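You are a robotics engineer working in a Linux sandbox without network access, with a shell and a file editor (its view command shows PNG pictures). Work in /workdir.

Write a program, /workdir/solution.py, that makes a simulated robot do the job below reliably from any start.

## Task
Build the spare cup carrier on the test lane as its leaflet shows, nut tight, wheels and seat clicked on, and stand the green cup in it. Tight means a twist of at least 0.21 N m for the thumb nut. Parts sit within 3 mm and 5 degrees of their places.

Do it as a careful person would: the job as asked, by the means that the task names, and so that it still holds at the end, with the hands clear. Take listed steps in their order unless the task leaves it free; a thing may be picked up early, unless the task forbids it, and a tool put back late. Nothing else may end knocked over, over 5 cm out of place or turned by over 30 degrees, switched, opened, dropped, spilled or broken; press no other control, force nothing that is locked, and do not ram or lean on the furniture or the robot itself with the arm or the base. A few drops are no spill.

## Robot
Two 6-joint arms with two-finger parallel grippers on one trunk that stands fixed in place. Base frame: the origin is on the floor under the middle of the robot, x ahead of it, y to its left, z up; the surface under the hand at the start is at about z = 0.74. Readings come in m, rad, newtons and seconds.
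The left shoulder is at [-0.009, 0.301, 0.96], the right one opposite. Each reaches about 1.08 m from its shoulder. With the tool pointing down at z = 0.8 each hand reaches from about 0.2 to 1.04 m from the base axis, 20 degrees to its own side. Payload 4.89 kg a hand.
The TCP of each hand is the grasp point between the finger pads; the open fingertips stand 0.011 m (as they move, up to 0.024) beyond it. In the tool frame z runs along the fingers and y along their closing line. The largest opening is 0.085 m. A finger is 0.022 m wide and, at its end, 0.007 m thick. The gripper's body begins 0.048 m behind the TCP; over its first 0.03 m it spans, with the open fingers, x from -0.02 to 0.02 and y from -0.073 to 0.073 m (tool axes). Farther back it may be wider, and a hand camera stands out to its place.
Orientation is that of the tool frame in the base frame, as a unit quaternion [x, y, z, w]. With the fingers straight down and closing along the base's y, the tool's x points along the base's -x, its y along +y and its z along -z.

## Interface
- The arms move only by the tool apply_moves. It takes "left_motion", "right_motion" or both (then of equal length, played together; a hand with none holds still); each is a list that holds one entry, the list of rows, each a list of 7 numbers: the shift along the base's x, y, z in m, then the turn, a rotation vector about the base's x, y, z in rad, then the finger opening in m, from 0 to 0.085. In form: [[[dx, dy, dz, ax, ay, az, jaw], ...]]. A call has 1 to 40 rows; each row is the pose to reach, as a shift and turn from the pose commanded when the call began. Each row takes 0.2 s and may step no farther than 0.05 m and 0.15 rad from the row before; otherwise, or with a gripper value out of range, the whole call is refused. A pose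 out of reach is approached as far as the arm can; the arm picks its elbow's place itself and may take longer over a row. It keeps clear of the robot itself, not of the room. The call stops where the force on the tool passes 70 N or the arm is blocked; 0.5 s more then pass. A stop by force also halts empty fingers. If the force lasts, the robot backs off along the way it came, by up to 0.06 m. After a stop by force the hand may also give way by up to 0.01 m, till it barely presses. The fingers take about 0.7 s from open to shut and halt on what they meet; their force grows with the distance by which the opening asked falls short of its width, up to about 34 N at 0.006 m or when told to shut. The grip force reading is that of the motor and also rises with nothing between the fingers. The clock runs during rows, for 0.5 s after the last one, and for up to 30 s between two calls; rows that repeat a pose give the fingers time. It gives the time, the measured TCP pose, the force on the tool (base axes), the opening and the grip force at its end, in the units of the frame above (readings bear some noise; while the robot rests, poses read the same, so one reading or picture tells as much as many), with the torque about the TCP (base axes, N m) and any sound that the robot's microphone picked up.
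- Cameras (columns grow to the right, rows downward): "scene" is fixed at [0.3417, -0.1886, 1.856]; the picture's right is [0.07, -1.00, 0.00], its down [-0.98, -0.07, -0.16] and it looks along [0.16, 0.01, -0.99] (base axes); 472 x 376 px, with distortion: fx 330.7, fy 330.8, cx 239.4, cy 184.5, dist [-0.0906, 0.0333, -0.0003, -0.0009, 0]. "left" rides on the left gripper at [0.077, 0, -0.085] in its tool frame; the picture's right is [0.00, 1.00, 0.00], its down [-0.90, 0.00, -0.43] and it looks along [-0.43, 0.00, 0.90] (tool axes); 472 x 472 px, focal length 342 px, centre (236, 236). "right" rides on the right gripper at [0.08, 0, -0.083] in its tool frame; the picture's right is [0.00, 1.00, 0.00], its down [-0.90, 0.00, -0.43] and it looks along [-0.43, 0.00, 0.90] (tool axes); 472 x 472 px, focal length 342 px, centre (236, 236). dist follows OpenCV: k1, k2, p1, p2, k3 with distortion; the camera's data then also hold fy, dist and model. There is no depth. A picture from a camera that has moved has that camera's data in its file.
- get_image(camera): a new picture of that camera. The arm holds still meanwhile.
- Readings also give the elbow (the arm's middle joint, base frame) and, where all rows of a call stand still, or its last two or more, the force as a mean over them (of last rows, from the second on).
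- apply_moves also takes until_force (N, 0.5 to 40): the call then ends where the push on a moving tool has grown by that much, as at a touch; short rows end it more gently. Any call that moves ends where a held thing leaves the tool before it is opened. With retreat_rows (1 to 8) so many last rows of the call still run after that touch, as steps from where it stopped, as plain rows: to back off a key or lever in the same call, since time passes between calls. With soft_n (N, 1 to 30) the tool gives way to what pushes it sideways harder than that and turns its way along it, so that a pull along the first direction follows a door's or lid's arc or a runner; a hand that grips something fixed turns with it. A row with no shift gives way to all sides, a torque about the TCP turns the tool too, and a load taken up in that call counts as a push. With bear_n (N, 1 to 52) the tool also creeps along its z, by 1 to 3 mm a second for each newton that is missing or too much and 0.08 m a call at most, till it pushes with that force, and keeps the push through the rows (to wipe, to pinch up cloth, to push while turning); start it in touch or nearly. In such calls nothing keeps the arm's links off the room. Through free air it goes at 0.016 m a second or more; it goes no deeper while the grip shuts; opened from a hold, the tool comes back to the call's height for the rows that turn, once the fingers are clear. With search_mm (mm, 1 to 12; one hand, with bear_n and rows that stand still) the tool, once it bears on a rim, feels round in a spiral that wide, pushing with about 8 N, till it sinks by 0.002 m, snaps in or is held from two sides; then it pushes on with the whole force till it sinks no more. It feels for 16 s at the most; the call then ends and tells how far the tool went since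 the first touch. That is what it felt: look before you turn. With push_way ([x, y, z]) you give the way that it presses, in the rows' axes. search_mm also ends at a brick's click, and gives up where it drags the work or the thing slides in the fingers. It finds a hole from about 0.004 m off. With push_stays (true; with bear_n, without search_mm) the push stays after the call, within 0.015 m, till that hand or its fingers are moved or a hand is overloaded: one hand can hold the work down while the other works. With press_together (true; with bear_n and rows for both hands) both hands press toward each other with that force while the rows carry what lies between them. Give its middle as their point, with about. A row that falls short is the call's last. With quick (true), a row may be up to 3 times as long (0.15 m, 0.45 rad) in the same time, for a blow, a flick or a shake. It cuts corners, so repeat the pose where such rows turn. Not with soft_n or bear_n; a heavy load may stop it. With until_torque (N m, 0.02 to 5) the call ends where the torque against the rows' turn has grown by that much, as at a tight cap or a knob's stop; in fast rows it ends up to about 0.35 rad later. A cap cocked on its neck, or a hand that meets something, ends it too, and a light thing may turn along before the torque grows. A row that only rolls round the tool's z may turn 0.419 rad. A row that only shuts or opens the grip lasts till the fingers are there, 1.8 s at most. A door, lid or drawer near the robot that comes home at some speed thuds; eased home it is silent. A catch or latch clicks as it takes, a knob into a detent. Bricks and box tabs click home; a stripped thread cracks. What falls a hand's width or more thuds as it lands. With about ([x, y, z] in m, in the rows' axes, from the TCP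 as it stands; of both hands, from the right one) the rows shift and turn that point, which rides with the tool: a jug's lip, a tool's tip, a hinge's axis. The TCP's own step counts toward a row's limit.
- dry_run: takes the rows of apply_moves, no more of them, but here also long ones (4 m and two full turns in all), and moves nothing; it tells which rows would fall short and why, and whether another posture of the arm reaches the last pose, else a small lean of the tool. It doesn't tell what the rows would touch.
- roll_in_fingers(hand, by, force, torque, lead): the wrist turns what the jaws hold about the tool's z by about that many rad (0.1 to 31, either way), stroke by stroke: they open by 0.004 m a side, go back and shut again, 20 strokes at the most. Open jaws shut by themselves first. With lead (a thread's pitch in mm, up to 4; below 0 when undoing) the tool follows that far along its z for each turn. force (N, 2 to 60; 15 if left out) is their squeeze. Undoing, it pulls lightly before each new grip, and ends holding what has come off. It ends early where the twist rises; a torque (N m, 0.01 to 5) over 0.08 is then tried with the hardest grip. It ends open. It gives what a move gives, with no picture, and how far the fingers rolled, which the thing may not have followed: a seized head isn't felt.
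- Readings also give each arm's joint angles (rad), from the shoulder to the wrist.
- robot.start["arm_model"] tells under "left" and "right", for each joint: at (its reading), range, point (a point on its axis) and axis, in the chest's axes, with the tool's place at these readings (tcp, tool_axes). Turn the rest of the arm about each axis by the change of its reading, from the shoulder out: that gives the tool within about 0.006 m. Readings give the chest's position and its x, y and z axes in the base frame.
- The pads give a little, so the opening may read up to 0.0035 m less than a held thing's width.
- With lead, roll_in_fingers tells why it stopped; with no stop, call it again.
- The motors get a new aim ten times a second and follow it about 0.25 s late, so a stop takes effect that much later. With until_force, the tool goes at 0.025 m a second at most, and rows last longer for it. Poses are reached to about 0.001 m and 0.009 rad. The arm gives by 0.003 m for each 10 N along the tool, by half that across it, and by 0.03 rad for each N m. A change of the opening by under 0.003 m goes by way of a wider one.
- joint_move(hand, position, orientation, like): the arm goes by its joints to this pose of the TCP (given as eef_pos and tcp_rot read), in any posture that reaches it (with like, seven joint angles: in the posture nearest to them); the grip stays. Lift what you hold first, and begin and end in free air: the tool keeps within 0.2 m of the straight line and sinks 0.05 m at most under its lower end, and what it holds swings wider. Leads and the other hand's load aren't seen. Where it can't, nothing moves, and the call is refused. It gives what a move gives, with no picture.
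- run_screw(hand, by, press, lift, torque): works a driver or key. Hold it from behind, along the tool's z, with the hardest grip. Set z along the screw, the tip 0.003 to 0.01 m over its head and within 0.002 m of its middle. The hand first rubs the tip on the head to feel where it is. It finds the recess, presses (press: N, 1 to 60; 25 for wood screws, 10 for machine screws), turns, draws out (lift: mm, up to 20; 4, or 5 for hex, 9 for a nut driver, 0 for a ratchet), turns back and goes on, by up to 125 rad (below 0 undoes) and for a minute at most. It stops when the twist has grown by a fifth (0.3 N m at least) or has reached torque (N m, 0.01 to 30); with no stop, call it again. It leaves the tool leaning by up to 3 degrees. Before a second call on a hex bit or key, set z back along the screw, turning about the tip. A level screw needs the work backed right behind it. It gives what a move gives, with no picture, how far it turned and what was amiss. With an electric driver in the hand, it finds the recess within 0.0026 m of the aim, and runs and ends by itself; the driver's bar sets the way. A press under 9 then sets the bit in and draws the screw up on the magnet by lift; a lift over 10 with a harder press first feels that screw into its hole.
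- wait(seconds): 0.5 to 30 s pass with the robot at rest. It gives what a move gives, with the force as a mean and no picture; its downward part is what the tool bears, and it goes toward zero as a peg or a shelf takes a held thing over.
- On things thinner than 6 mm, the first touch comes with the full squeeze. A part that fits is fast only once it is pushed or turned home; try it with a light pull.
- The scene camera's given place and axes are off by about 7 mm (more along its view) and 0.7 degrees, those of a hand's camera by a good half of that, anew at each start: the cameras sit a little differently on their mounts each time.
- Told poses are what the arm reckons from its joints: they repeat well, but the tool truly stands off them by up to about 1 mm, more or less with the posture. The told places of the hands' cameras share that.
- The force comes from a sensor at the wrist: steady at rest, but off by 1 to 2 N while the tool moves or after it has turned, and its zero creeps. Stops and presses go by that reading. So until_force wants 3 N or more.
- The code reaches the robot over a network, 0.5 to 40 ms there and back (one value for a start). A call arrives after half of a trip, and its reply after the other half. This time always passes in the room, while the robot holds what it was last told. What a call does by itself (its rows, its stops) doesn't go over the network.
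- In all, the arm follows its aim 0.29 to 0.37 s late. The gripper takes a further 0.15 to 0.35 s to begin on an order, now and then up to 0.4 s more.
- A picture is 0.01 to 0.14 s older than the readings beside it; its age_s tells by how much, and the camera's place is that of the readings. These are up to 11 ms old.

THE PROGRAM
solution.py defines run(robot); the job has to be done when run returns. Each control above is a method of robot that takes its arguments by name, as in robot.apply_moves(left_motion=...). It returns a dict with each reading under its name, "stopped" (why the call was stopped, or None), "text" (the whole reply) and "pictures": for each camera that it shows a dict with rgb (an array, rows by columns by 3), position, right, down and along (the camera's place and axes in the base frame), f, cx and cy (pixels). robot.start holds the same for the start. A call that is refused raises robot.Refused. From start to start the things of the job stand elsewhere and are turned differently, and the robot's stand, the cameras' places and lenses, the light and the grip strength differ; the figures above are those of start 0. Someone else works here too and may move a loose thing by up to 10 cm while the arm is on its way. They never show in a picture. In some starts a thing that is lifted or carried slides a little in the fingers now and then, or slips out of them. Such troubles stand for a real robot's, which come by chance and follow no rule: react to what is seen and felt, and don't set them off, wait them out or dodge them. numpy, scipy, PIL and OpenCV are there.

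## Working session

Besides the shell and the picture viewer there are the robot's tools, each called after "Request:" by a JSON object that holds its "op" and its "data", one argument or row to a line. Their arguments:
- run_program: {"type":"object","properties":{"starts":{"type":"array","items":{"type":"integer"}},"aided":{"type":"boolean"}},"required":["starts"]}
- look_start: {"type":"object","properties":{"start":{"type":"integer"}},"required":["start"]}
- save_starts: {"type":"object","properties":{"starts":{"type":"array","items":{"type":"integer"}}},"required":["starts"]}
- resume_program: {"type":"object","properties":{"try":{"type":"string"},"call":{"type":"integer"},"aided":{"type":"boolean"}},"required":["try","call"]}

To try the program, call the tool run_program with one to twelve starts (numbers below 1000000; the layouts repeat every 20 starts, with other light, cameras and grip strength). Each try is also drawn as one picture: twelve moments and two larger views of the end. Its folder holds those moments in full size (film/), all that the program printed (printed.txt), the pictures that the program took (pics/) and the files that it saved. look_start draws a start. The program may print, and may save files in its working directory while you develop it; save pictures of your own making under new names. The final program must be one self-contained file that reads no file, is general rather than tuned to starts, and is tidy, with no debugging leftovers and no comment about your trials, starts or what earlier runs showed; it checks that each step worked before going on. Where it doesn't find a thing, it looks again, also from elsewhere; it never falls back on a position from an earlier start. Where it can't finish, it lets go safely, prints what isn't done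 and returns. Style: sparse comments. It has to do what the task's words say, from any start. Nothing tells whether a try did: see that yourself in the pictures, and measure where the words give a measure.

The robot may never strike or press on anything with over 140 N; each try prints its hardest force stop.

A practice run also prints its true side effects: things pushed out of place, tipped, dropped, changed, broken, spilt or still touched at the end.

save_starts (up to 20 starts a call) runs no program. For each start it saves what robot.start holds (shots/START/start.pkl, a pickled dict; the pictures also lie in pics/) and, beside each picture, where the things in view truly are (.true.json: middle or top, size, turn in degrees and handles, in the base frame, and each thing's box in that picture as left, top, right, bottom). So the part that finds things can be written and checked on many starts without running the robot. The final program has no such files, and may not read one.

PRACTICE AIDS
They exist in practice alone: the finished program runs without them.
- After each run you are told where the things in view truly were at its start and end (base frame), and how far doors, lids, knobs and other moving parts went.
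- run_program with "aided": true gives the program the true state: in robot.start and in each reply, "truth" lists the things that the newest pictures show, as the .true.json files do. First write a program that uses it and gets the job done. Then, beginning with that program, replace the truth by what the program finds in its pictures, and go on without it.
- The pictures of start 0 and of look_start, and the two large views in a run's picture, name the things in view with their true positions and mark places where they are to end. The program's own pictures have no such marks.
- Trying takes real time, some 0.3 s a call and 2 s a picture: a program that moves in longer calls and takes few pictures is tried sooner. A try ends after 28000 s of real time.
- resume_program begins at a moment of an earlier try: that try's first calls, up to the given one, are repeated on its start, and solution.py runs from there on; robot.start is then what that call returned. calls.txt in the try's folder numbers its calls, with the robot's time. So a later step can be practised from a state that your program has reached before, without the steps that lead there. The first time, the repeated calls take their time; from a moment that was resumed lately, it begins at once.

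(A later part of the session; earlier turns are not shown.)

```bash
cd /workdir; cat > base.py <<'E'
import numpy as np, cv2
from scipy.spatial.transform import Rotation as Rot
DOWN = Rot.from_quat([0, 1, 0, 0])
def yawed(a, pitch=0.0):
    return Rot.from_rotvec([0, 0, a]) * Rot.from_rotvec([0, -pitch, 0]) * DOWN
class Arm:
    def __init__(s, robot, name):
        s.robot, s.name = robot, name
        s.read(robot.start)
        s.jaw = 0.085
    def read(s, r):
        n = s.name
        s.last = r
        s.p = np.array(r[n + '_eef_pos']); s.R = Rot.from_quat(r[n + '_tcp_rot'])
        s.f = np.array(r[n + '_ft_force']); s.tq = np.array(r[n + '_ft_torque']); s.w = r[n + '_grip_width']
        s.q = np.array(r[n + '_joint angles'])
        return r
    def rows(s, rows, **kw):
        return s.read(s.robot.apply_moves(**{s.name + '_motion': [[list(map(float, r)) for r in rows]]}, **kw))
    def go(s, p=None, R=None, jaw=None, step=0.04, turn=0.14, hold=0, **kw):
        d = np.zeros(3) if p is None else np.asarray(p, float) - s.p
        a = np.zeros(3) if R is None else (R * s.R.inv()).as_rotvec()
        if jaw is not None: s.jaw = jaw
        n = int(max(1, np.ceil(np.linalg.norm(d) / step), np.ceil(np.linalg.norm(a) / turn)))
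        rows = [[*(d * k / n), *(a * k / n), s.jaw] for k in range(1, n + 1)]
        rows += [rows[-1]] * hold
        return s.rows(rows, **kw)
    def snap(s):
        r = s.robot.get_image(camera=s.name)
        return r
E
cat > ex1.py <<'E'
def run(robot):
    L = Arm(robot, 'left')
    b = np.array([0.797, 0, 0.745]); up = np.array([0.68, 0, 0.73]); n = np.array([-0.73, 0, 0.68])
    R = yawed(0, np.radians(21.5))
    first = True
    for h in (0.23, 0.155, 0.07):
        for y in ((0.07, -0.04, -0.15, -0.26) if h != 0.155 else (-0.26, -0.15, -0.04, 0.07)):
            c = b + up * (h + 0.02) + n * 0.165 + [0, y, 0]
            p = c - R.apply([0.077, 0, -0.085])
            r = L.go(p, R)
            if first: print(r['text'], r.keys(), r['pictures'].keys())
            r = L.snap()
            if first: print(r['text'], r.keys(), r['pictures'].keys())
            first = False
            print(p, L.p, L.R.as_quat(), R.as_quat())
E
cat base.py ex1.py > solution.py
```

```text
(no output)
```

Request:
{"op": "run_program", "data": {
  "starts": [0],
  "aided": true
}}

```text
start 0: the program ran to its end; ended at 14 s after 24 calls; force stops 0; side effects: none; picture: runs/003_start0/film.png
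truly, at the start (base frame, m): belt clamp middle [0.518, -0.436, 0.761], turned 54.0 degrees; carrier sled middle [0.383, 0.128, 0.761], turned -124.0 degrees; drum seal middle [0.723, -0.013, 0.752], turned -83.0 degrees; carrier drum middle [0.74, 0.245, 0.759], turned -139.0 degrees; ballast weight middle [0.496, -0.137, 0.751], turned -125.0 degrees; sensor slug middle [0.595, -0.409, 0.753], turned 137.0 degrees; ballast weight middle [0.43, -0.435, 0.751], turned 8.0 degrees; sensor slug middle [0.359, -0.475, 0.753], turned 48.0 degrees; test cup middle [0.704, -0.361, 0.793], turned 147.0 degrees; guide wheel middle [0.866, -0.394, 0.747], turned -52.0 degrees; guide wheel middle [0.392, -0.042, 0.747], turned 163.0 degrees; guide wheel middle [0.713, -0.475, 0.747], turned 23.0 degrees; guide wheel middle [0.819, -0.353, 0.747], turned -7.0 degrees; thumb nut middle [0.445, -0.27, 0.747], turned 50.0 degrees; cup seat middle [0.712, -0.187, 0.754], turned 93.0 degrees; seal rest middle [0.723, -0.013, 0.745], turned -83.0 degrees
truly, at the end (base frame, m): belt clamp middle [0.518, -0.436, 0.761], turned 54.0 degrees; carrier sled middle [0.383, 0.128, 0.761], turned -124.0 degrees; drum seal middle [0.723, -0.013, 0.752], turned -83.0 degrees; carrier drum middle [0.74, 0.245, 0.759], turned -139.0 degrees; ballast weight middle [0.496, -0.137, 0.751], turned -125.0 degrees; sensor slug middle [0.595, -0.409, 0.753], turned 137.0 degrees; ballast weight middle [0.43, -0.435, 0.751], turned 8.0 degrees; sensor slug middle [0.359, -0.475, 0.753], turned 48.0 degrees; test cup middle [0.704, -0.361, 0.793], turned 147.0 degrees; guide wheel middle [0.866, -0.394, 0.747], turned -52.0 degrees; guide wheel middle [0.392, -0.042, 0.747], turned 163.0 degrees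; guide wheel middle [0.713, -0.475, 0.747], turned 23.0 degrees; guide wheel middle [0.819, -0.353, 0.747], turned -7.0 degrees; thumb nut middle [0.445, -0.27, 0.747], turned 50.0 degrees; cup seat middle [0.712, -0.187, 0.754], turned 93.0 degrees; carrier leaflet middle [0.903, -0.071, 0.873], turned -90.0 degrees
0.0003, -0.0002, 0.9599]
chest axes: [[1.0, 0.0001, 0.0002], [-0.0001, 1.0, 0.0], [-0.0002, 0.0, 1.0]] dict_keys(['stopped', 'text', 't', 'left_eef_pos', 'left_tcp_rot', 'left_ft_force', 'left_ft_torque', 'left_grip_width', 'left_grasp_force', 'left_joint angles', 'left_elbow', 'right_eef_pos', 'right_tcp_rot', 'right_ft_force', 'right_ft_torque', 'right_grip_width', 'right_grasp_force', 'right_joint angles', 'right_elbow', "left joints allow a turn about the tool's z of", 'chest position', 'chest axes', 'truth', 'pictures']) dict_keys([])
taken dict_keys(['stopped', 'text', 'taken', 'truth', 'pictures']) dict_keys(['left'])
[0.94934476 0.07       0.9888351 ] [0.949 0.07  0.99 ] [0.         0.98234732 0.         0.18706614] [0.         0.9824504  0.         0.18652404]
[ 0.94934476 -0.04        0.9888351 ] [0.947  0.0224 0.9881] [0.         0.98197791 0.         0.18899575] [0.         0.9824504  0.         0.18652404]
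[ 0.94934476 -0.15        0.9888351 ] [0.9461 0.0179 0.9877] [-0.0009996   0.981604   -0.0009996   0.19092298] [0.         0.9824504  0.         0.18652404]
[ 0.94934476 -0.26        0.9888351 ] [0.9449 0.0138 0.9873] [-0.00100039  0.98137938 -0.00100039  0.19207425] [0.         0.9824504  0.         0.18652404]
[ 0.89834476 -0.26        0.9340851 ] [0.9413 0.0037 0.985 ] [ 0.          0.98118939 -0.00200039  0.19303726] [0.         0.9824504  0.         0.18652404]
[ 0.89834476 -0.15        0.9340851 ] [ 0.9333 -0.0161  0.978 ] [ 0.0009998   0.98080827 -0.00199961  0.19496189] [0.         0.9824504  0.         0.18652404]
[ 0.89834476 -0.04        0.9340851 ] [ 0.8986 -0.0393  0.9342] [-0.00200032  0.98215912 -0.00200032  0.18803046] [0.         0.9824504  0.         0.18652404]
[0.89834476 0.07       0.9340851 ] [0.898  0.0692 0.933 ] [ 0.          0.98256089 -0.00299866  0.18591691] [0.         0.9824504  0.         0.18652404]
[0.84054476 0.07       0.8720351 ] [0.8417 0.0701 0.8716] [0.00099955 0.9825604  0.00299866 0.18591682] [0.         0.9824504  0.         0.18652404]
[ 0.84054476 -0.04        0.8720351 ] [ 0.8407 -0.0402  0.8728] [0.         0.98234732 0.         0.18706614] [0.         0.9824504  0.         0.18652404]
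[ 0.84054476 -0.15        0.8720351 ] [ 0.8397 -0.1499  0.8716] [0.         0.98256482 0.00099956 0.18591766] [0.         0.9824504  0.         0.18652404]
[ 0.84054476 -0.26        0.8720351 ] [ 0.8389 -0.181   0.8717] [ 0.00100035  0.98234634 -0.00100035  0.18706595] [0.         0.9824504  0.         0.18652404]
```

```bash
cd /workdir; ls runs/003_start0 runs/003_start0/pics; head -c 2500 runs/003_start0/printed.txt; cat runs/003_start0/calls.txt | head -8; cat > mont.py <<'E'
import sys,glob
from PIL import Image, ImageDraw
def mont(files,out,cols=4,scale=1.0,rot=0,crop=None):
    ims=[Image.open(f).convert('RGB') for f in files]
    if crop: ims=[i.crop(crop) for i in ims]
    if rot: ims=[i.rotate(rot) for i in ims]
    w=int(max(i.width for i in ims)*scale);h=int(max(i.height for i in ims)*scale)
    W=Image.new('RGB',(w*min(cols,len(ims)),h*((len(ims)+cols-1)//cols)))
    for k,i in enumerate(ims):
        i=i.resize((int(i.width*scale),int(i.height*scale)),Image.BICUBIC)
        ImageDraw.Draw(i).text((2,2),files[k].split('/')[-1],fill=(255,255,0))
        W.paste(i,((k%cols)*w,(k//cols)*h))
    W.save(out)
if __name__=='__main__':
    mont(sys.argv[4:],'m1.png',int(sys.argv[1]),float(sys.argv[2]),int(sys.argv[3]))
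E
python3 mont.py 4 1 180 $(ls runs/003_start0/pics/*left.png | tail -12)
```

```text
runs/003_start0:
calls.txt
film
film.png
pics
printed.txt
solution.py

runs/003_start0/pics:
000_left.json
000_left.png
000_right.json
000_right.png
000_scene.json
000_scene.png
002_left.json
002_left.png
004_left.json
004_left.png
006_left.json
006_left.png
009_left.json
009_left.png
011_left.json
011_left.png
013_left.json
013_left.png
015_left.json
015_left.png
017_left.json
017_left.png
020_left.json
020_left.png
022_left.json
022_left.png
024_left.json
024_left.png
026_left.json
026_left.png
t: 2.8
left_eef_pos: [0.949, 0.07, 0.99]
left_tcp_rot: [0.0, 0.982, 0.0, 0.187]
left_ft_force: [-0.9, 1.3, 2.5]
left_ft_torque: [-0.24, 0.04, -0.09]
left_grip_width: 0.0851
left_grasp_force: 0.1
left_joint angles: [0.258, 1.1, 0.0, 0.403, 1.868, 1.663, 0.241]
left_elbow: [0.4241, 0.3171, 1.1531]
right_eef_pos: [0.4075, -0.3847, 1.0411]
right_tcp_rot: [-0.001, 1.0, 0.0, 0.0]
right_ft_force: [-0.3, -0.6, 0.3]
right_ft_torque: [0.06, -0.03, -0.02]
right_grip_width: 0.0851
right_grasp_force: 0.0
right_joint angles: [-0.291, -0.394, 0.0, 2.143, 1.749, 1.571, -0.293]
right_elbow: [-0.094, -0.3662, 1.3521]
left joints allow a turn about the tool's z of: [3.142, -2.793]
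chest position: [-0.0003, -0.0002, 0.9599]
chest axes: [[1.0, 0.0001, 0.0002], [-0.0001, 1.0, 0.0], [-0.0002, 0.0, 1.0]] dict_keys(['stopped', 'text', 't', 'left_eef_pos', 'left_tcp_rot', 'left_ft_force', 'left_ft_torque', 'left_grip_width', 'left_grasp_force', 'left_joint angles', 'left_elbow', 'right_eef_pos', 'right_tcp_rot', 'right_ft_force', 'right_ft_torque', 'right_grip_width', 'right_grasp_force', 'right_joint angles', 'right_elbow', "left joints allow a turn about the tool's z of", 'chest position', 'chest axes', 'truth', 'pictures']) dict_keys([])
taken dict_keys(['stopped', 'text', 'taken', 'truth', 'pictures']) dict_keys(['left'])
[0.94934476 0.07       0.9888351 ] [0.949 0.07  0.99 ] [0.         0.98234732 0.         0.18706614] [0.         0.9824504  0.         0.18652404]
[ 0.94934476 -0.04        0.9888351 ] [0.947  0.0224 0.9881] [0.         0.98197791 0.         0.18899575] [0.         0.9824504  0.         0.18652404]
[ 0.94934476 -0.15        0.9888351 ] [0.9461 0.0179 0.9877] [-0.0009996   0.981604   -0.0009996   0.19092298] [0.         0.9824504  0.         0.18652404]
[ 0.94934476 -0.26        0.9888351 ] [0.9449 0.0138 0.9873] [-0.00100039  0.98137938 -0.00100039  0.19207425] [0.         0.9824504  0.         0.18652404]
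[ 0.89834476 -0.26        0.9340851 ] [0.9413 0.0037 0.985 ] [ 0.          0.98118939 -0.00200039  0.19303726] [0.         0.9824504  0.         0.18652404]
[ 0.89834476 -0.15        0.9340851 ] [ 0.9333 -0.0161  0.978 ] [ 0.0009998   0.98080827 -0.00199961  0.19496189] [0.         0.9824504  0.         0.18652404]
[ 0.89834476 -0.04        0.9340851 ] [ 0.8986 -0.0393  0.9342] [-0.00200032  0.98215912 -0.00200032  0.18803046] [0.         0.9824504  0.         0.18652404]
[0.89834476 0.07       0.9340851 ] [0.898  0.0692 0.933 ] [ 0.          0.98256089 -0.01 2.8 s apply_moves
2 2.8 s get_image
3 3.8 s apply_moves
4 3.8 s get_image
5 4.6 s apply_moves
6 4.6 s get_image
7 5.4 s apply_moves
8 5.4 s get_image
```

View /workdir/m1.png

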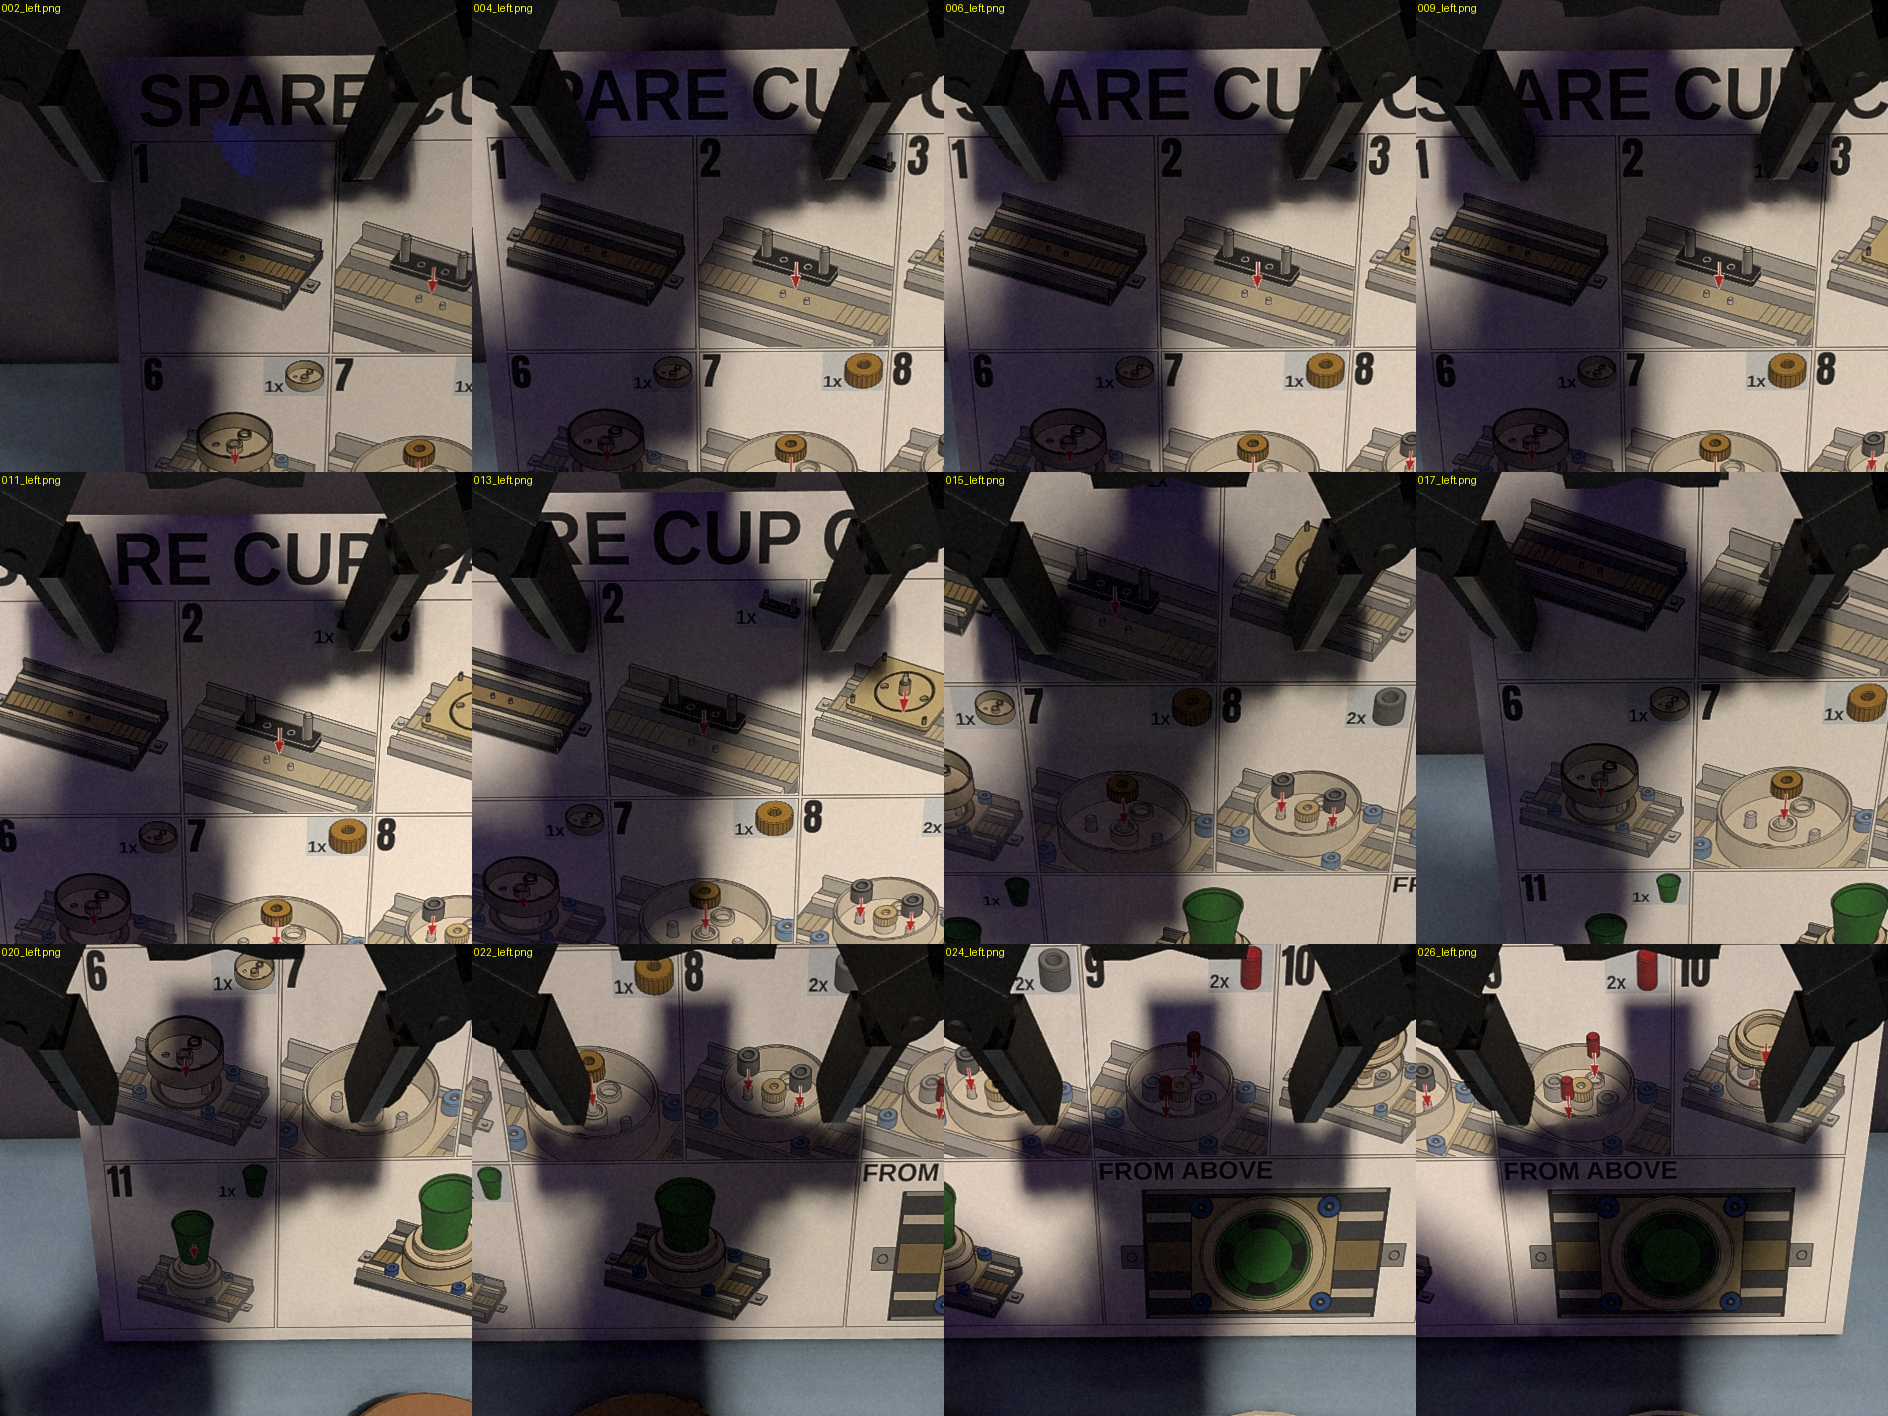

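```bash
cd /workdir; cat > ex1.py <<'E'
def run(robot):
    L = Arm(robot, 'left'); A = Arm(robot, 'right')
    L.go([0.5, 0.4, 1.05])
    b = np.array([0.797, 0, 0.745]); up = np.array([0.68, 0, 0.73]); n = np.array([-0.73, 0, 0.68])
    R = yawed(0, np.radians(21.5))
    for h, y in ((0.235, -0.27), (0.235, -0.19), (0.235, -0.1), (0.15, -0.1), (0.15, -0.19), (0.15, -0.27)):
        c = b + up * (h + 0.02) + n * 0.15 + [0, y, 0]
        p = c - R.apply([0.077, 0, -0.085])
        r = A.go(p, R)
        r = A.snap()
    print(r['truth'])
E
cat base.py ex1.py > solution.py
```

```text
(no output)
```

Request:
{"op": "run_program", "data": {
  "starts": [0],
  "aided": true
}}

```text
start 0: the program ran to its end; ended at 12 s after 13 calls; force stops 0; side effects: carrier leaflet is still touched; picture: runs/004_start0/film.png
truly, at the start (base frame, m): belt clamp middle [0.518, -0.436, 0.761], turned 54.0 degrees; carrier sled middle [0.383, 0.128, 0.761], turned -124.0 degrees; drum seal middle [0.723, -0.013, 0.752], turned -83.0 degrees; carrier drum middle [0.74, 0.245, 0.759], turned -139.0 degrees; ballast weight middle [0.496, -0.137, 0.751], turned -125.0 degrees; sensor slug middle [0.595, -0.409, 0.753], turned 137.0 degrees; ballast weight middle [0.43, -0.435, 0.751], turned 8.0 degrees; sensor slug middle [0.359, -0.475, 0.753], turned 48.0 degrees; test cup middle [0.704, -0.361, 0.793], turned 147.0 degrees; guide wheel middle [0.866, -0.394, 0.747], turned -52.0 degrees; guide wheel middle [0.392, -0.042, 0.747], turned 163.0 degrees; guide wheel middle [0.713, -0.475, 0.747], turned 23.0 degrees; guide wheel middle [0.819, -0.353, 0.747], turned -7.0 degrees; thumb nut middle [0.445, -0.27, 0.747], turned 50.0 degrees; cup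 seat middle [0.712, -0.187, 0.754], turned 93.0 degrees; seal rest middle [0.723, -0.013, 0.745], turned -83.0 degrees
truly, at the end (base frame, m): belt clamp middle [0.518, -0.436, 0.761], turned 54.0 degrees; carrier sled middle [0.383, 0.128, 0.761], turned -124.0 degrees; drum seal middle [0.71, -0.026, 0.753], turned -84.0 degrees; carrier drum middle [0.719, 0.244, 0.759], turned -145.0 degrees; ballast weight middle [0.496, -0.137, 0.751], turned -125.0 degrees; test cup middle [0.704, -0.361, 0.793], turned 147.0 degrees; guide wheel middle [0.866, -0.394, 0.747], turned -52.0 degrees; guide wheel middle [0.392, -0.042, 0.747], turned 163.0 degrees; guide wheel middle [0.819, -0.353, 0.747], turned -7.0 degrees; cup seat middle [0.712, -0.187, 0.754], turned 93.0 degrees; carrier leaflet middle [0.819, -0.047, 0.884], turned -58.0 degrees; orange valve cap middle [0.512, 0.42, 0.756], turned 90.0 degrees; yellow valve cap middle [0.512, 0.48, 0.756], turned 90.0 degrees; pilot lens middle [0.607, 0.42, 0.751], turned 90.0 degrees; red valve cap middle [0.512, 0.54, 0.756], turned 90.0 degrees; diffuser middle [0.607, 0.49, 0.753], turned 90.0 degrees
[{'name': 'belt clamp', 'centre': [0.518, -0.436, 0.761], 'size': [0.09, 0.026, 0.042], 'yaw': 54.0, 'tilt': 0, 'foot_top_z': [0.74, 0.782]}, {'name': 'carrier sled', 'centre': [0.383, 0.128, 0.761], 'size': [0.139, 0.119, 0.041], 'yaw': -124.0, 'tilt': 0, 'foot_top_z': [0.74, 0.781]}, {'name': 'drum seal', 'centre': [0.71, -0.026, 0.753], 'size': [0.114, 0.114, 0.005], 'yaw': -84.0, 'tilt': 0, 'foot_top_z': [0.75, 0.756]}, {'name': 'carrier drum', 'centre': [0.719, 0.244, 0.759], 'size': [0.122, 0.122, 0.038], 'yaw': -145.0, 'tilt': 0, 'foot_top_z': [0.74, 0.778]}, {'name': 'ballast weight', 'centre': [0.496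, -0.137, 0.751], 'size': [0.025, 0.025, 0.022], 'yaw': -125.0, 'tilt': 0, 'foot_top_z': [0.74, 0.762]}, {'name': 'test cup', 'centre': [0.704, -0.361, 0.793], 'size': [0.088, 0.085, 0.106], 'yaw': 147.0, 'tilt': 0, 'foot_top_z': [0.74, 0.846]}, {'name': 'guide wheel', 'centre': [0.866, -0.394, 0.747], 'size': [0.022, 0.022, 0.014], 'yaw': -52.0, 'tilt': 0, 'foot_top_z': [0.74, 0.754]}, {'name': 'guide wheel', 'centre': [0.392, -0.042, 0.747], 'size': [0.022, 0.022, 0.014], 'yaw': 163.0, 'tilt': 0, 'foot_top_z': [0.74, 0.754]}, {'name': 'guide wheel', 'centre': [0.713, -0.475, 0.747], 'size': [0.022, 0.022, 0.014], 'yaw': 23.0, 'tilt': 0, 'foot_top_z': [0.74, 0.754]}, {'name': 'guide wheel', 'centre': [0.819, -0.353, 0.747], 'size': [0.022, 0.022, 0.014], 'yaw': -7.0, 'tilt': 0, 'foot_top_z': [0.74, 0.754]}, {'name': 'thumb nut', 'centre': [0.445, -0.27, 0.747], 'size': [0.028, 0.028, 0.014], 'yaw': 50.0, 'tilt': 0, 'foot_top_z': [0.74, 0.754]}, {'name': 'cup seat', 'centre': [0.712, -0.187, 0.754], 'size': [0.122, 0.122, 0.028], 'yaw': 93.0, 'tilt': 0, 'foot_top_z': [0.74, 0.768]}, {'name': 'carrier leaflet', 'centre': [0.819, -0.047, 0.884], 'size': [0.42, 0.193, 0.265], 'yaw': -58.0, 'tilt': 5, 'foot_top_z': [0.74, 1.029]}, {'name': 'orange valve cap', 'centre': [0.512, 0.42, 0.756], 'size': [0.028, 0.028, 0.032], 'yaw': 90.0, 'tilt': 0, 'foot_top_z': [0.74, 0.772]}, {'name': 'seal rest', 'centre': [0.711, -0.026, 0.745], 'size': [0.06, 0.105, 0.01], 'yaw': -84.0, 'tilt': 0, 'foot_top_z': [0.74, 0.75]}, {'name': 'nozzle gasket', 'centre': [0.607, 0.58, 0.752], 'size': [0.052, 0.052, 0.005], 'yaw': 90.0, 'tilt': 0, 'foot_top_z': [0.75, 0.755]}]
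```

```bash
cd /workdir; cat > mont.py <<'E'
import sys,glob,numpy as np
from PIL import Image, ImageDraw
def mont(files,out,cols=4,scale=1.0,rot=0,crop=None,gamma=1.0):
    ims=[Image.open(f).convert('RGB') for f in files]
    if crop: ims=[i.crop(crop) for i in ims]
    if rot: ims=[i.rotate(rot) for i in ims]
    if gamma!=1: ims=[Image.fromarray((255*(np.array(i)/255.)**gamma).astype('uint8')) for i in ims]
    w=int(max(i.width for i in ims)*scale);h=int(max(i.height for i in ims)*scale)
    W=Image.new('RGB',(w*min(cols,len(ims)),h*((len(ims)+cols-1)//cols)))
    for k,i in enumerate(ims):
        i=i.resize((int(i.width*scale),int(i.height*scale)),Image.BICUBIC)
        ImageDraw.Draw(i).text((2,2),'/'.join(files[k].split('/')[-3::2]),fill=(255,255,0))
        W.paste(i,((k%cols)*w,(k//cols)*h))
    W.save(out)
if __name__=='__main__':
    mont(sys.argv[5:],'m1.png',int(sys.argv[1]),float(sys.argv[2]),int(sys.argv[3]),gamma=float(sys.argv[4]))
E
python3 mont.py 3 1.35 180 0.6 $(ls runs/004_start0/pics/*right.png | tail -6)
```

```text
(no output)
```

View /workdir/m1.png

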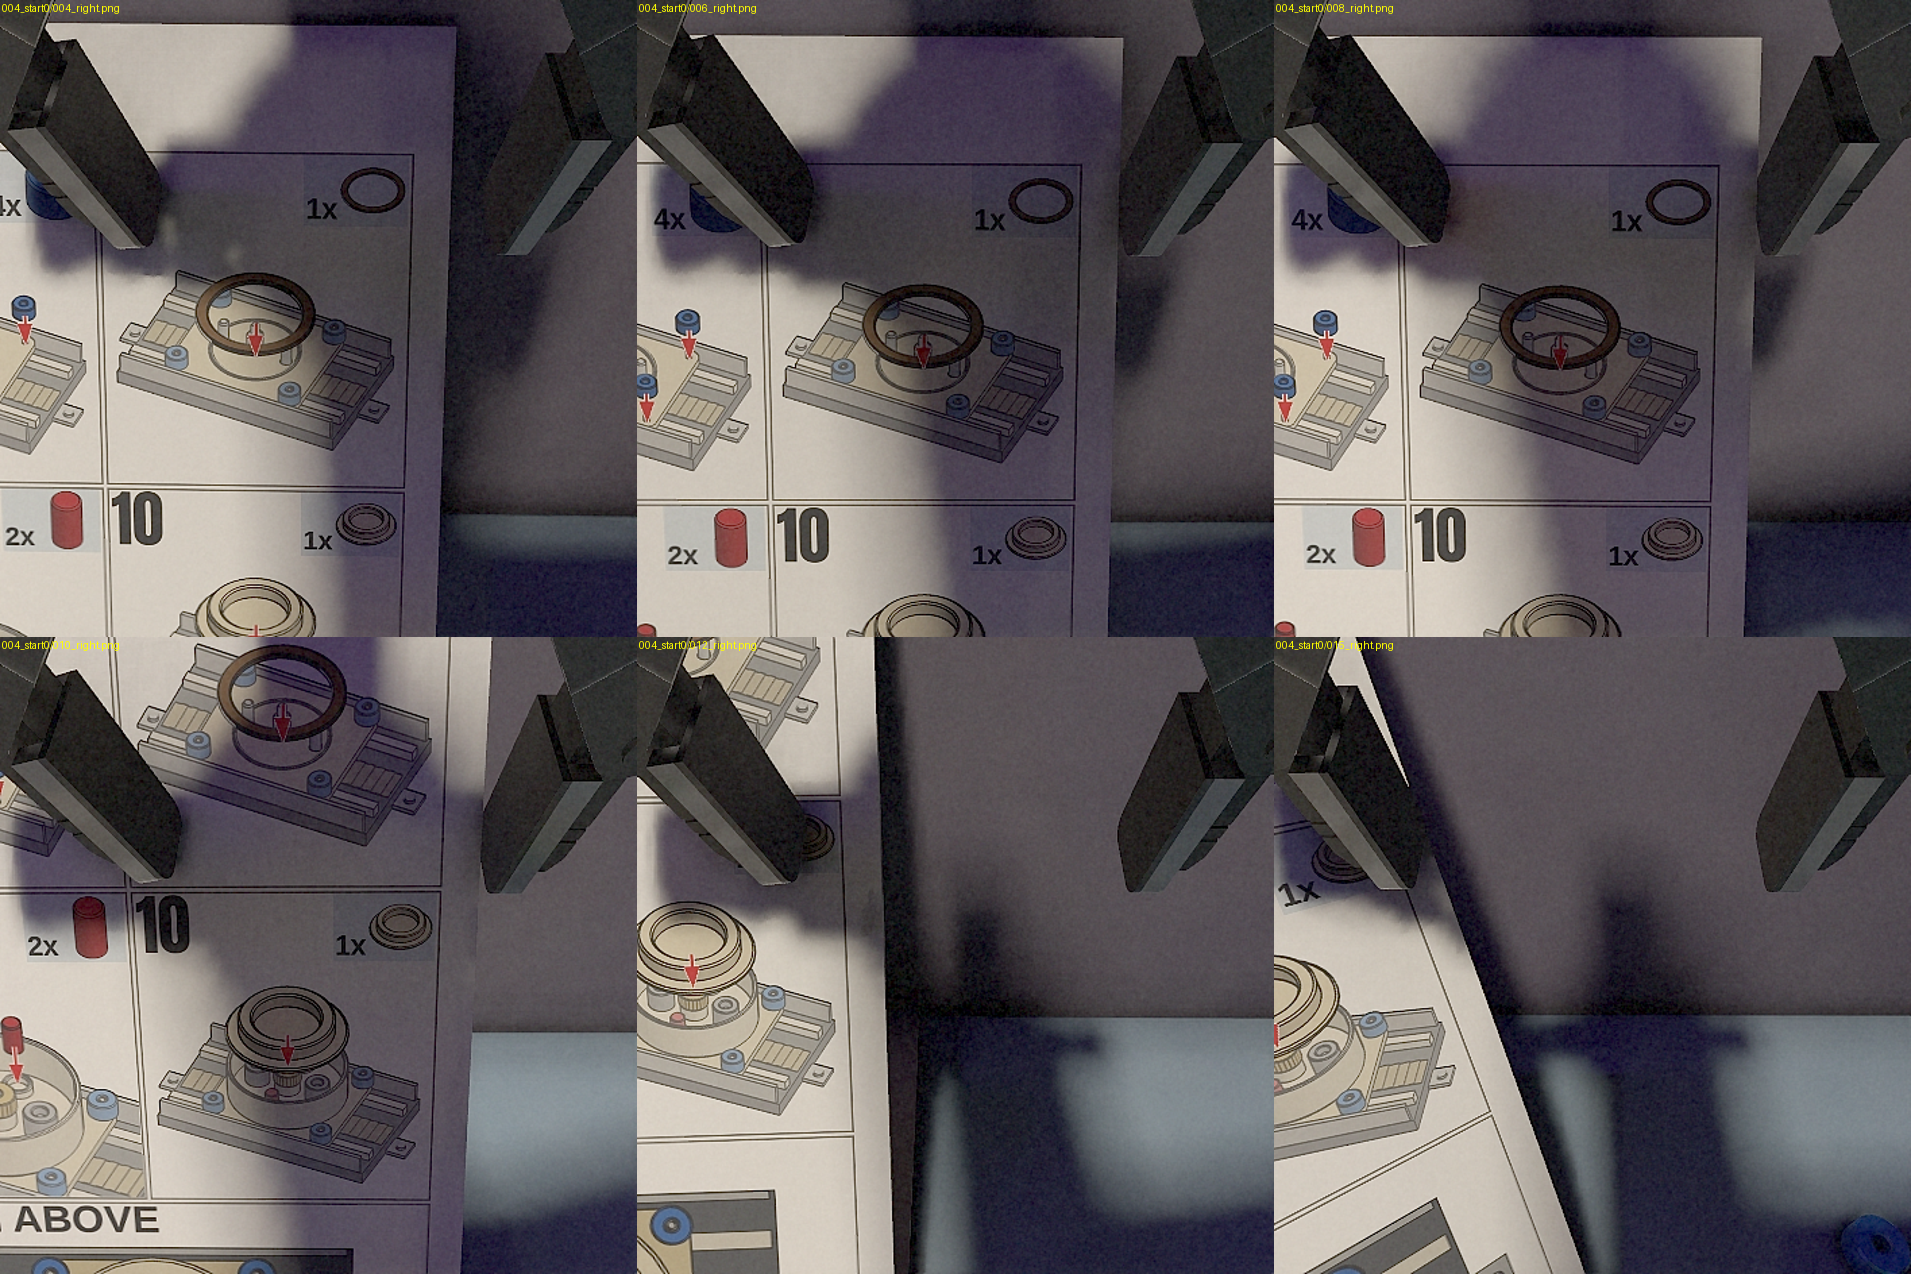

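```bash
cd /workdir; cat > ex1.py <<'E'
def view(A, P, yaw, pitch, dist, tag, v=-0.12):
    R = yawed(np.radians(yaw), np.radians(pitch))
    al = R.apply([-0.43, 0, 0.903]); dn = R.apply([-0.903, 0, -0.43])
    c = np.array(P) - dist * (al + v * dn)
    p = c - R.apply([0.078, 0, -0.084])
    A.go(p, R)
    A.snap()
    print(tag, yaw, pitch, dist, A.p.round(3), np.linalg.norm(A.p - p).round(4))
def up(A):
    A.go([A.p[0], A.p[1], 0.93])
def run(robot):
    L = Arm(robot, 'left'); A = Arm(robot, 'right')
    for tag, P in (('sled', [0.383, 0.128, 0.75]), ('lane', [0.595, -0.08, 0.76])):
        for yaw, pitch, d in ((0, -25, 0.19), (0, 25, 0.19), (-90, 25, 0.2), (-90, -25, 0.19), (90, 0, 0.19)):
            view(L, P, yaw, pitch, d, tag)
        up(L)
    for yaw, pitch, d in ((0, -10, 0.16), (0, 20, 0.2), (-45, 0, 0.17)):
        view(L, [0.71, -0.013, 0.75], yaw, pitch, d, 'seal')
    up(L)
    for yaw, pitch, d in ((0, -15, 0.19), (0, 10, 0.2), (-80, -25, 0.18), (-80, 20, 0.2)):
        view(L, [0.74, 0.245, 0.76], yaw, pitch, d, 'drum')
    up(L); L.go([0.5, 0.4, 1.0], yawed(0))
    for tag, P in (('clamp', [0.518, -0.436, 0.76]), ('nut', [0.445, -0.27, 0.75]), ('weight', [0.496, -0.137, 0.755]), ('wheel', [0.392, -0.042, 0.75]), ('slug', [0.359, -0.475, 0.755])):
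        for yaw, pitch, d in ((0, -25, 0.16), (-36, 25, 0.17)):
            view(A, P, yaw, pitch, d, tag)
        up(A)
    for yaw, pitch, d in ((0, -10, 0.18), (0, 20, 0.21)):
        view(A, [0.712, -0.187, 0.76], yaw, pitch, d, 'seat')
    up(A)
    for yaw, pitch, d in ((0, -20, 0.22), (0, 25, 0.27)):
        view(A, [0.704, -0.361, 0.8], yaw, pitch, d, 'cup')
E
cat base.py ex1.py > solution.py
```

```text
(no output)
```

Request:
{"op": "run_program", "data": {
  "starts": [0]
}}

```text
start 0: the program ran to its end; ended at 90 s after 73 calls; force stops 0; side effects: none; picture: runs/005_start0/film.png
truly, at the start (base frame, m): belt clamp middle [0.518, -0.436, 0.761], turned 54.0 degrees; carrier sled middle [0.383, 0.128, 0.761], turned -124.0 degrees; drum seal middle [0.723, -0.013, 0.752], turned -83.0 degrees; carrier drum middle [0.74, 0.245, 0.759], turned -139.0 degrees; ballast weight middle [0.496, -0.137, 0.751], turned -125.0 degrees; sensor slug middle [0.595, -0.409, 0.753], turned 137.0 degrees; ballast weight middle [0.43, -0.435, 0.751], turned 8.0 degrees; sensor slug middle [0.359, -0.475, 0.753], turned 48.0 degrees; test cup middle [0.704, -0.361, 0.793], turned 147.0 degrees; guide wheel middle [0.866, -0.394, 0.747], turned -52.0 degrees; guide wheel middle [0.392, -0.042, 0.747], turned 163.0 degrees; guide wheel middle [0.713, -0.475, 0.747], turned 23.0 degrees; guide wheel middle [0.819, -0.353, 0.747], turned -7.0 degrees; thumb nut middle [0.445, -0.27, 0.747], turned 50.0 degrees; cup seat middle [0.712, -0.187, 0.754], turned 93.0 degrees; seal rest middle [0.723, -0.013, 0.745], turned -83.0 degrees
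truly, at the end (base frame, m): carrier sled middle [0.383, 0.128, 0.761], turned -124.0 degrees; drum seal middle [0.723, -0.013, 0.752], turned -83.0 degrees; carrier drum middle [0.74, 0.245, 0.759], turned -139.0 degrees; ballast weight middle [0.496, -0.137, 0.751], turned -125.0 degrees; sensor slug middle [0.595, -0.409, 0.753], turned 137.0 degrees; sensor slug middle [0.359, -0.475, 0.753], turned 48.0 degrees; test cup middle [0.704, -0.361, 0.793], turned 147.0 degrees; guide wheel middle [0.866, -0.394, 0.747], turned -52.0 degrees; guide wheel middle [0.392, -0.042, 0.747], turned 163.0 degrees; guide wheel middle [0.713, -0.475, 0.747], turned 23.0 degrees; guide wheel middle [0.819, -0.353, 0.747], turned -7.0 degrees; thumb nut middle [0.445, -0.27, 0.747], turned 50.0 degrees; cup seat middle [0.712, -0.187, 0.754], turned 93.0 degrees; orange valve cap middle [0.512, 0.42, 0.756], turned 90.0 degrees; yellow valve cap middle [0.512, 0.48, 0.756], turned 90.0 degrees; pilot lens middle [0.607, 0.42, 0.751], turned 90.0 degrees
sled 0 -25 0.19 [0.44  0.128 0.831] 0.0001
sled 0 25 0.19 [0.357 0.128 0.846] 0.0003
sled -90 25 0.2 [0.384 0.16  0.852] 0.0007
sled -90 -25 0.19 [0.383 0.072 0.832] 0.0009
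sled 90 0 0.19 [0.383 0.144 0.846] 0.0012
lane 0 -25 0.19 [ 0.652 -0.08   0.841] 0.0004
lane 0 25 0.19 [ 0.57  -0.079  0.855] 0.0013
lane -90 25 0.2 [ 0.594 -0.048  0.863] 0.0013
lane -90 -25 0.19 [ 0.595 -0.137  0.842] 0.0006
lane 90 0 0.19 [ 0.595 -0.088  0.851] 0.0256
seal 0 -10 0.16 [ 0.595 -0.088  0.93 ] 0.2068
seal 0 20 0.2 [ 0.595 -0.089  0.93 ] 0.1405
seal -45 0 0.17 [ 0.726 -0.029  0.828] 0.0005
drum 0 -15 0.19 [0.781 0.245 0.85 ] 0.0008
drum 0 10 0.2 [0.735 0.245 0.867] 0.0007
drum -80 -25 0.18 [0.75  0.191 0.831] 0.0005
drum -80 20 0.2 [0.735 0.268 0.866] 0.0013
clamp 0 -25 0.16 [ 0.571 -0.436  0.811] 0.0001
clamp -36 25 0.17 [ 0.508 -0.429  0.841] 0.0006
nut 0 -25 0.16 [ 0.498 -0.27   0.8  ] 0.0008
nut -36 25 0.17 [ 0.436 -0.263  0.831] 0.0005
weight 0 -25 0.16 [ 0.55  -0.137  0.807] 0.0007
weight -36 25 0.17 [ 0.486 -0.131  0.836] 0.0007
wheel 0 -25 0.16 [ 0.446 -0.041  0.802] 0.001
wheel -36 25 0.17 [ 0.383 -0.036  0.831] 0.0011
slug 0 -25 0.16 [ 0.41  -0.446  0.811] 0.0294
slug -36 25 0.17 [ 0.364 -0.463  0.83 ] 0.0166
seat 0 -10 0.18 [ 0.748 -0.187  0.842] 0.0009
seat 0 20 0.21 [ 0.681 -0.188  0.874] 0.0012
cup 0 -20 0.22 [ 0.754 -0.36   0.916] 0.0009
cup 0 25 0.27 [ 0.624 -0.361  0.954] 0.0011
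```

```bash
cd /workdir; cat runs/005_start0/printed.txt; ls runs/005_start0/pics/*.png | xargs -n1 basename | tr '\n' ' '; python3 mont.py 4 1 180 0.7 $(ls runs/005_start0/pics/*left.png | tail -n +2 | head -12)
```

```text
sled 0 -25 0.19 [0.44  0.128 0.831] 0.0001
sled 0 25 0.19 [0.357 0.128 0.846] 0.0003
sled -90 25 0.2 [0.384 0.16  0.852] 0.0007
sled -90 -25 0.19 [0.383 0.072 0.832] 0.0009
sled 90 0 0.19 [0.383 0.144 0.846] 0.0012
lane 0 -25 0.19 [ 0.652 -0.08   0.841] 0.0004
lane 0 25 0.19 [ 0.57  -0.079  0.855] 0.0013
lane -90 25 0.2 [ 0.594 -0.048  0.863] 0.0013
lane -90 -25 0.19 [ 0.595 -0.137  0.842] 0.0006
lane 90 0 0.19 [ 0.595 -0.088  0.851] 0.0256
seal 0 -10 0.16 [ 0.595 -0.088  0.93 ] 0.2068
seal 0 20 0.2 [ 0.595 -0.089  0.93 ] 0.1405
seal -45 0 0.17 [ 0.726 -0.029  0.828] 0.0005
drum 0 -15 0.19 [0.781 0.245 0.85 ] 0.0008
drum 0 10 0.2 [0.735 0.245 0.867] 0.0007
drum -80 -25 0.18 [0.75  0.191 0.831] 0.0005
drum -80 20 0.2 [0.735 0.268 0.866] 0.0013
clamp 0 -25 0.16 [ 0.571 -0.436  0.811] 0.0001
clamp -36 25 0.17 [ 0.508 -0.429  0.841] 0.0006
nut 0 -25 0.16 [ 0.498 -0.27   0.8  ] 0.0008
nut -36 25 0.17 [ 0.436 -0.263  0.831] 0.0005
weight 0 -25 0.16 [ 0.55  -0.137  0.807] 0.0007
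weight -36 25 0.17 [ 0.486 -0.131  0.836] 0.0007
wheel 0 -25 0.16 [ 0.446 -0.041  0.802] 0.001
wheel -36 25 0.17 [ 0.383 -0.036  0.831] 0.0011
slug 0 -25 0.16 [ 0.41  -0.446  0.811] 0.0294
slug -36 25 0.17 [ 0.364 -0.463  0.83 ] 0.0166
seat 0 -10 0.18 [ 0.748 -0.187  0.842] 0.0009
seat 0 20 0.21 [ 0.681 -0.188  0.874] 0.0012
cup 0 -20 0.22 [ 0.754 -0.36   0.916] 0.0009
cup 0 25 0.27 [ 0.624 -0.361  0.954] 0.0011
000_left.png 000_right.png 000_scene.png 002_left.png 004_left.png 007_left.png 009_left.png 012_left.png 015_left.png 018_left.png 020_left.png 023_left.png 025_left.png 029_left.png 031_left.png 034_left.png 037_left.png 040_left.png 042_left.png 044_left.png 049_right.png 052_right.png 055_right.png 058_right.png 061_right.png 064_right.png 067_right.png 070_right.png 074_right.png 076_right.png 080_right.png 082_right.png 086_right.png 088_right.png 
```

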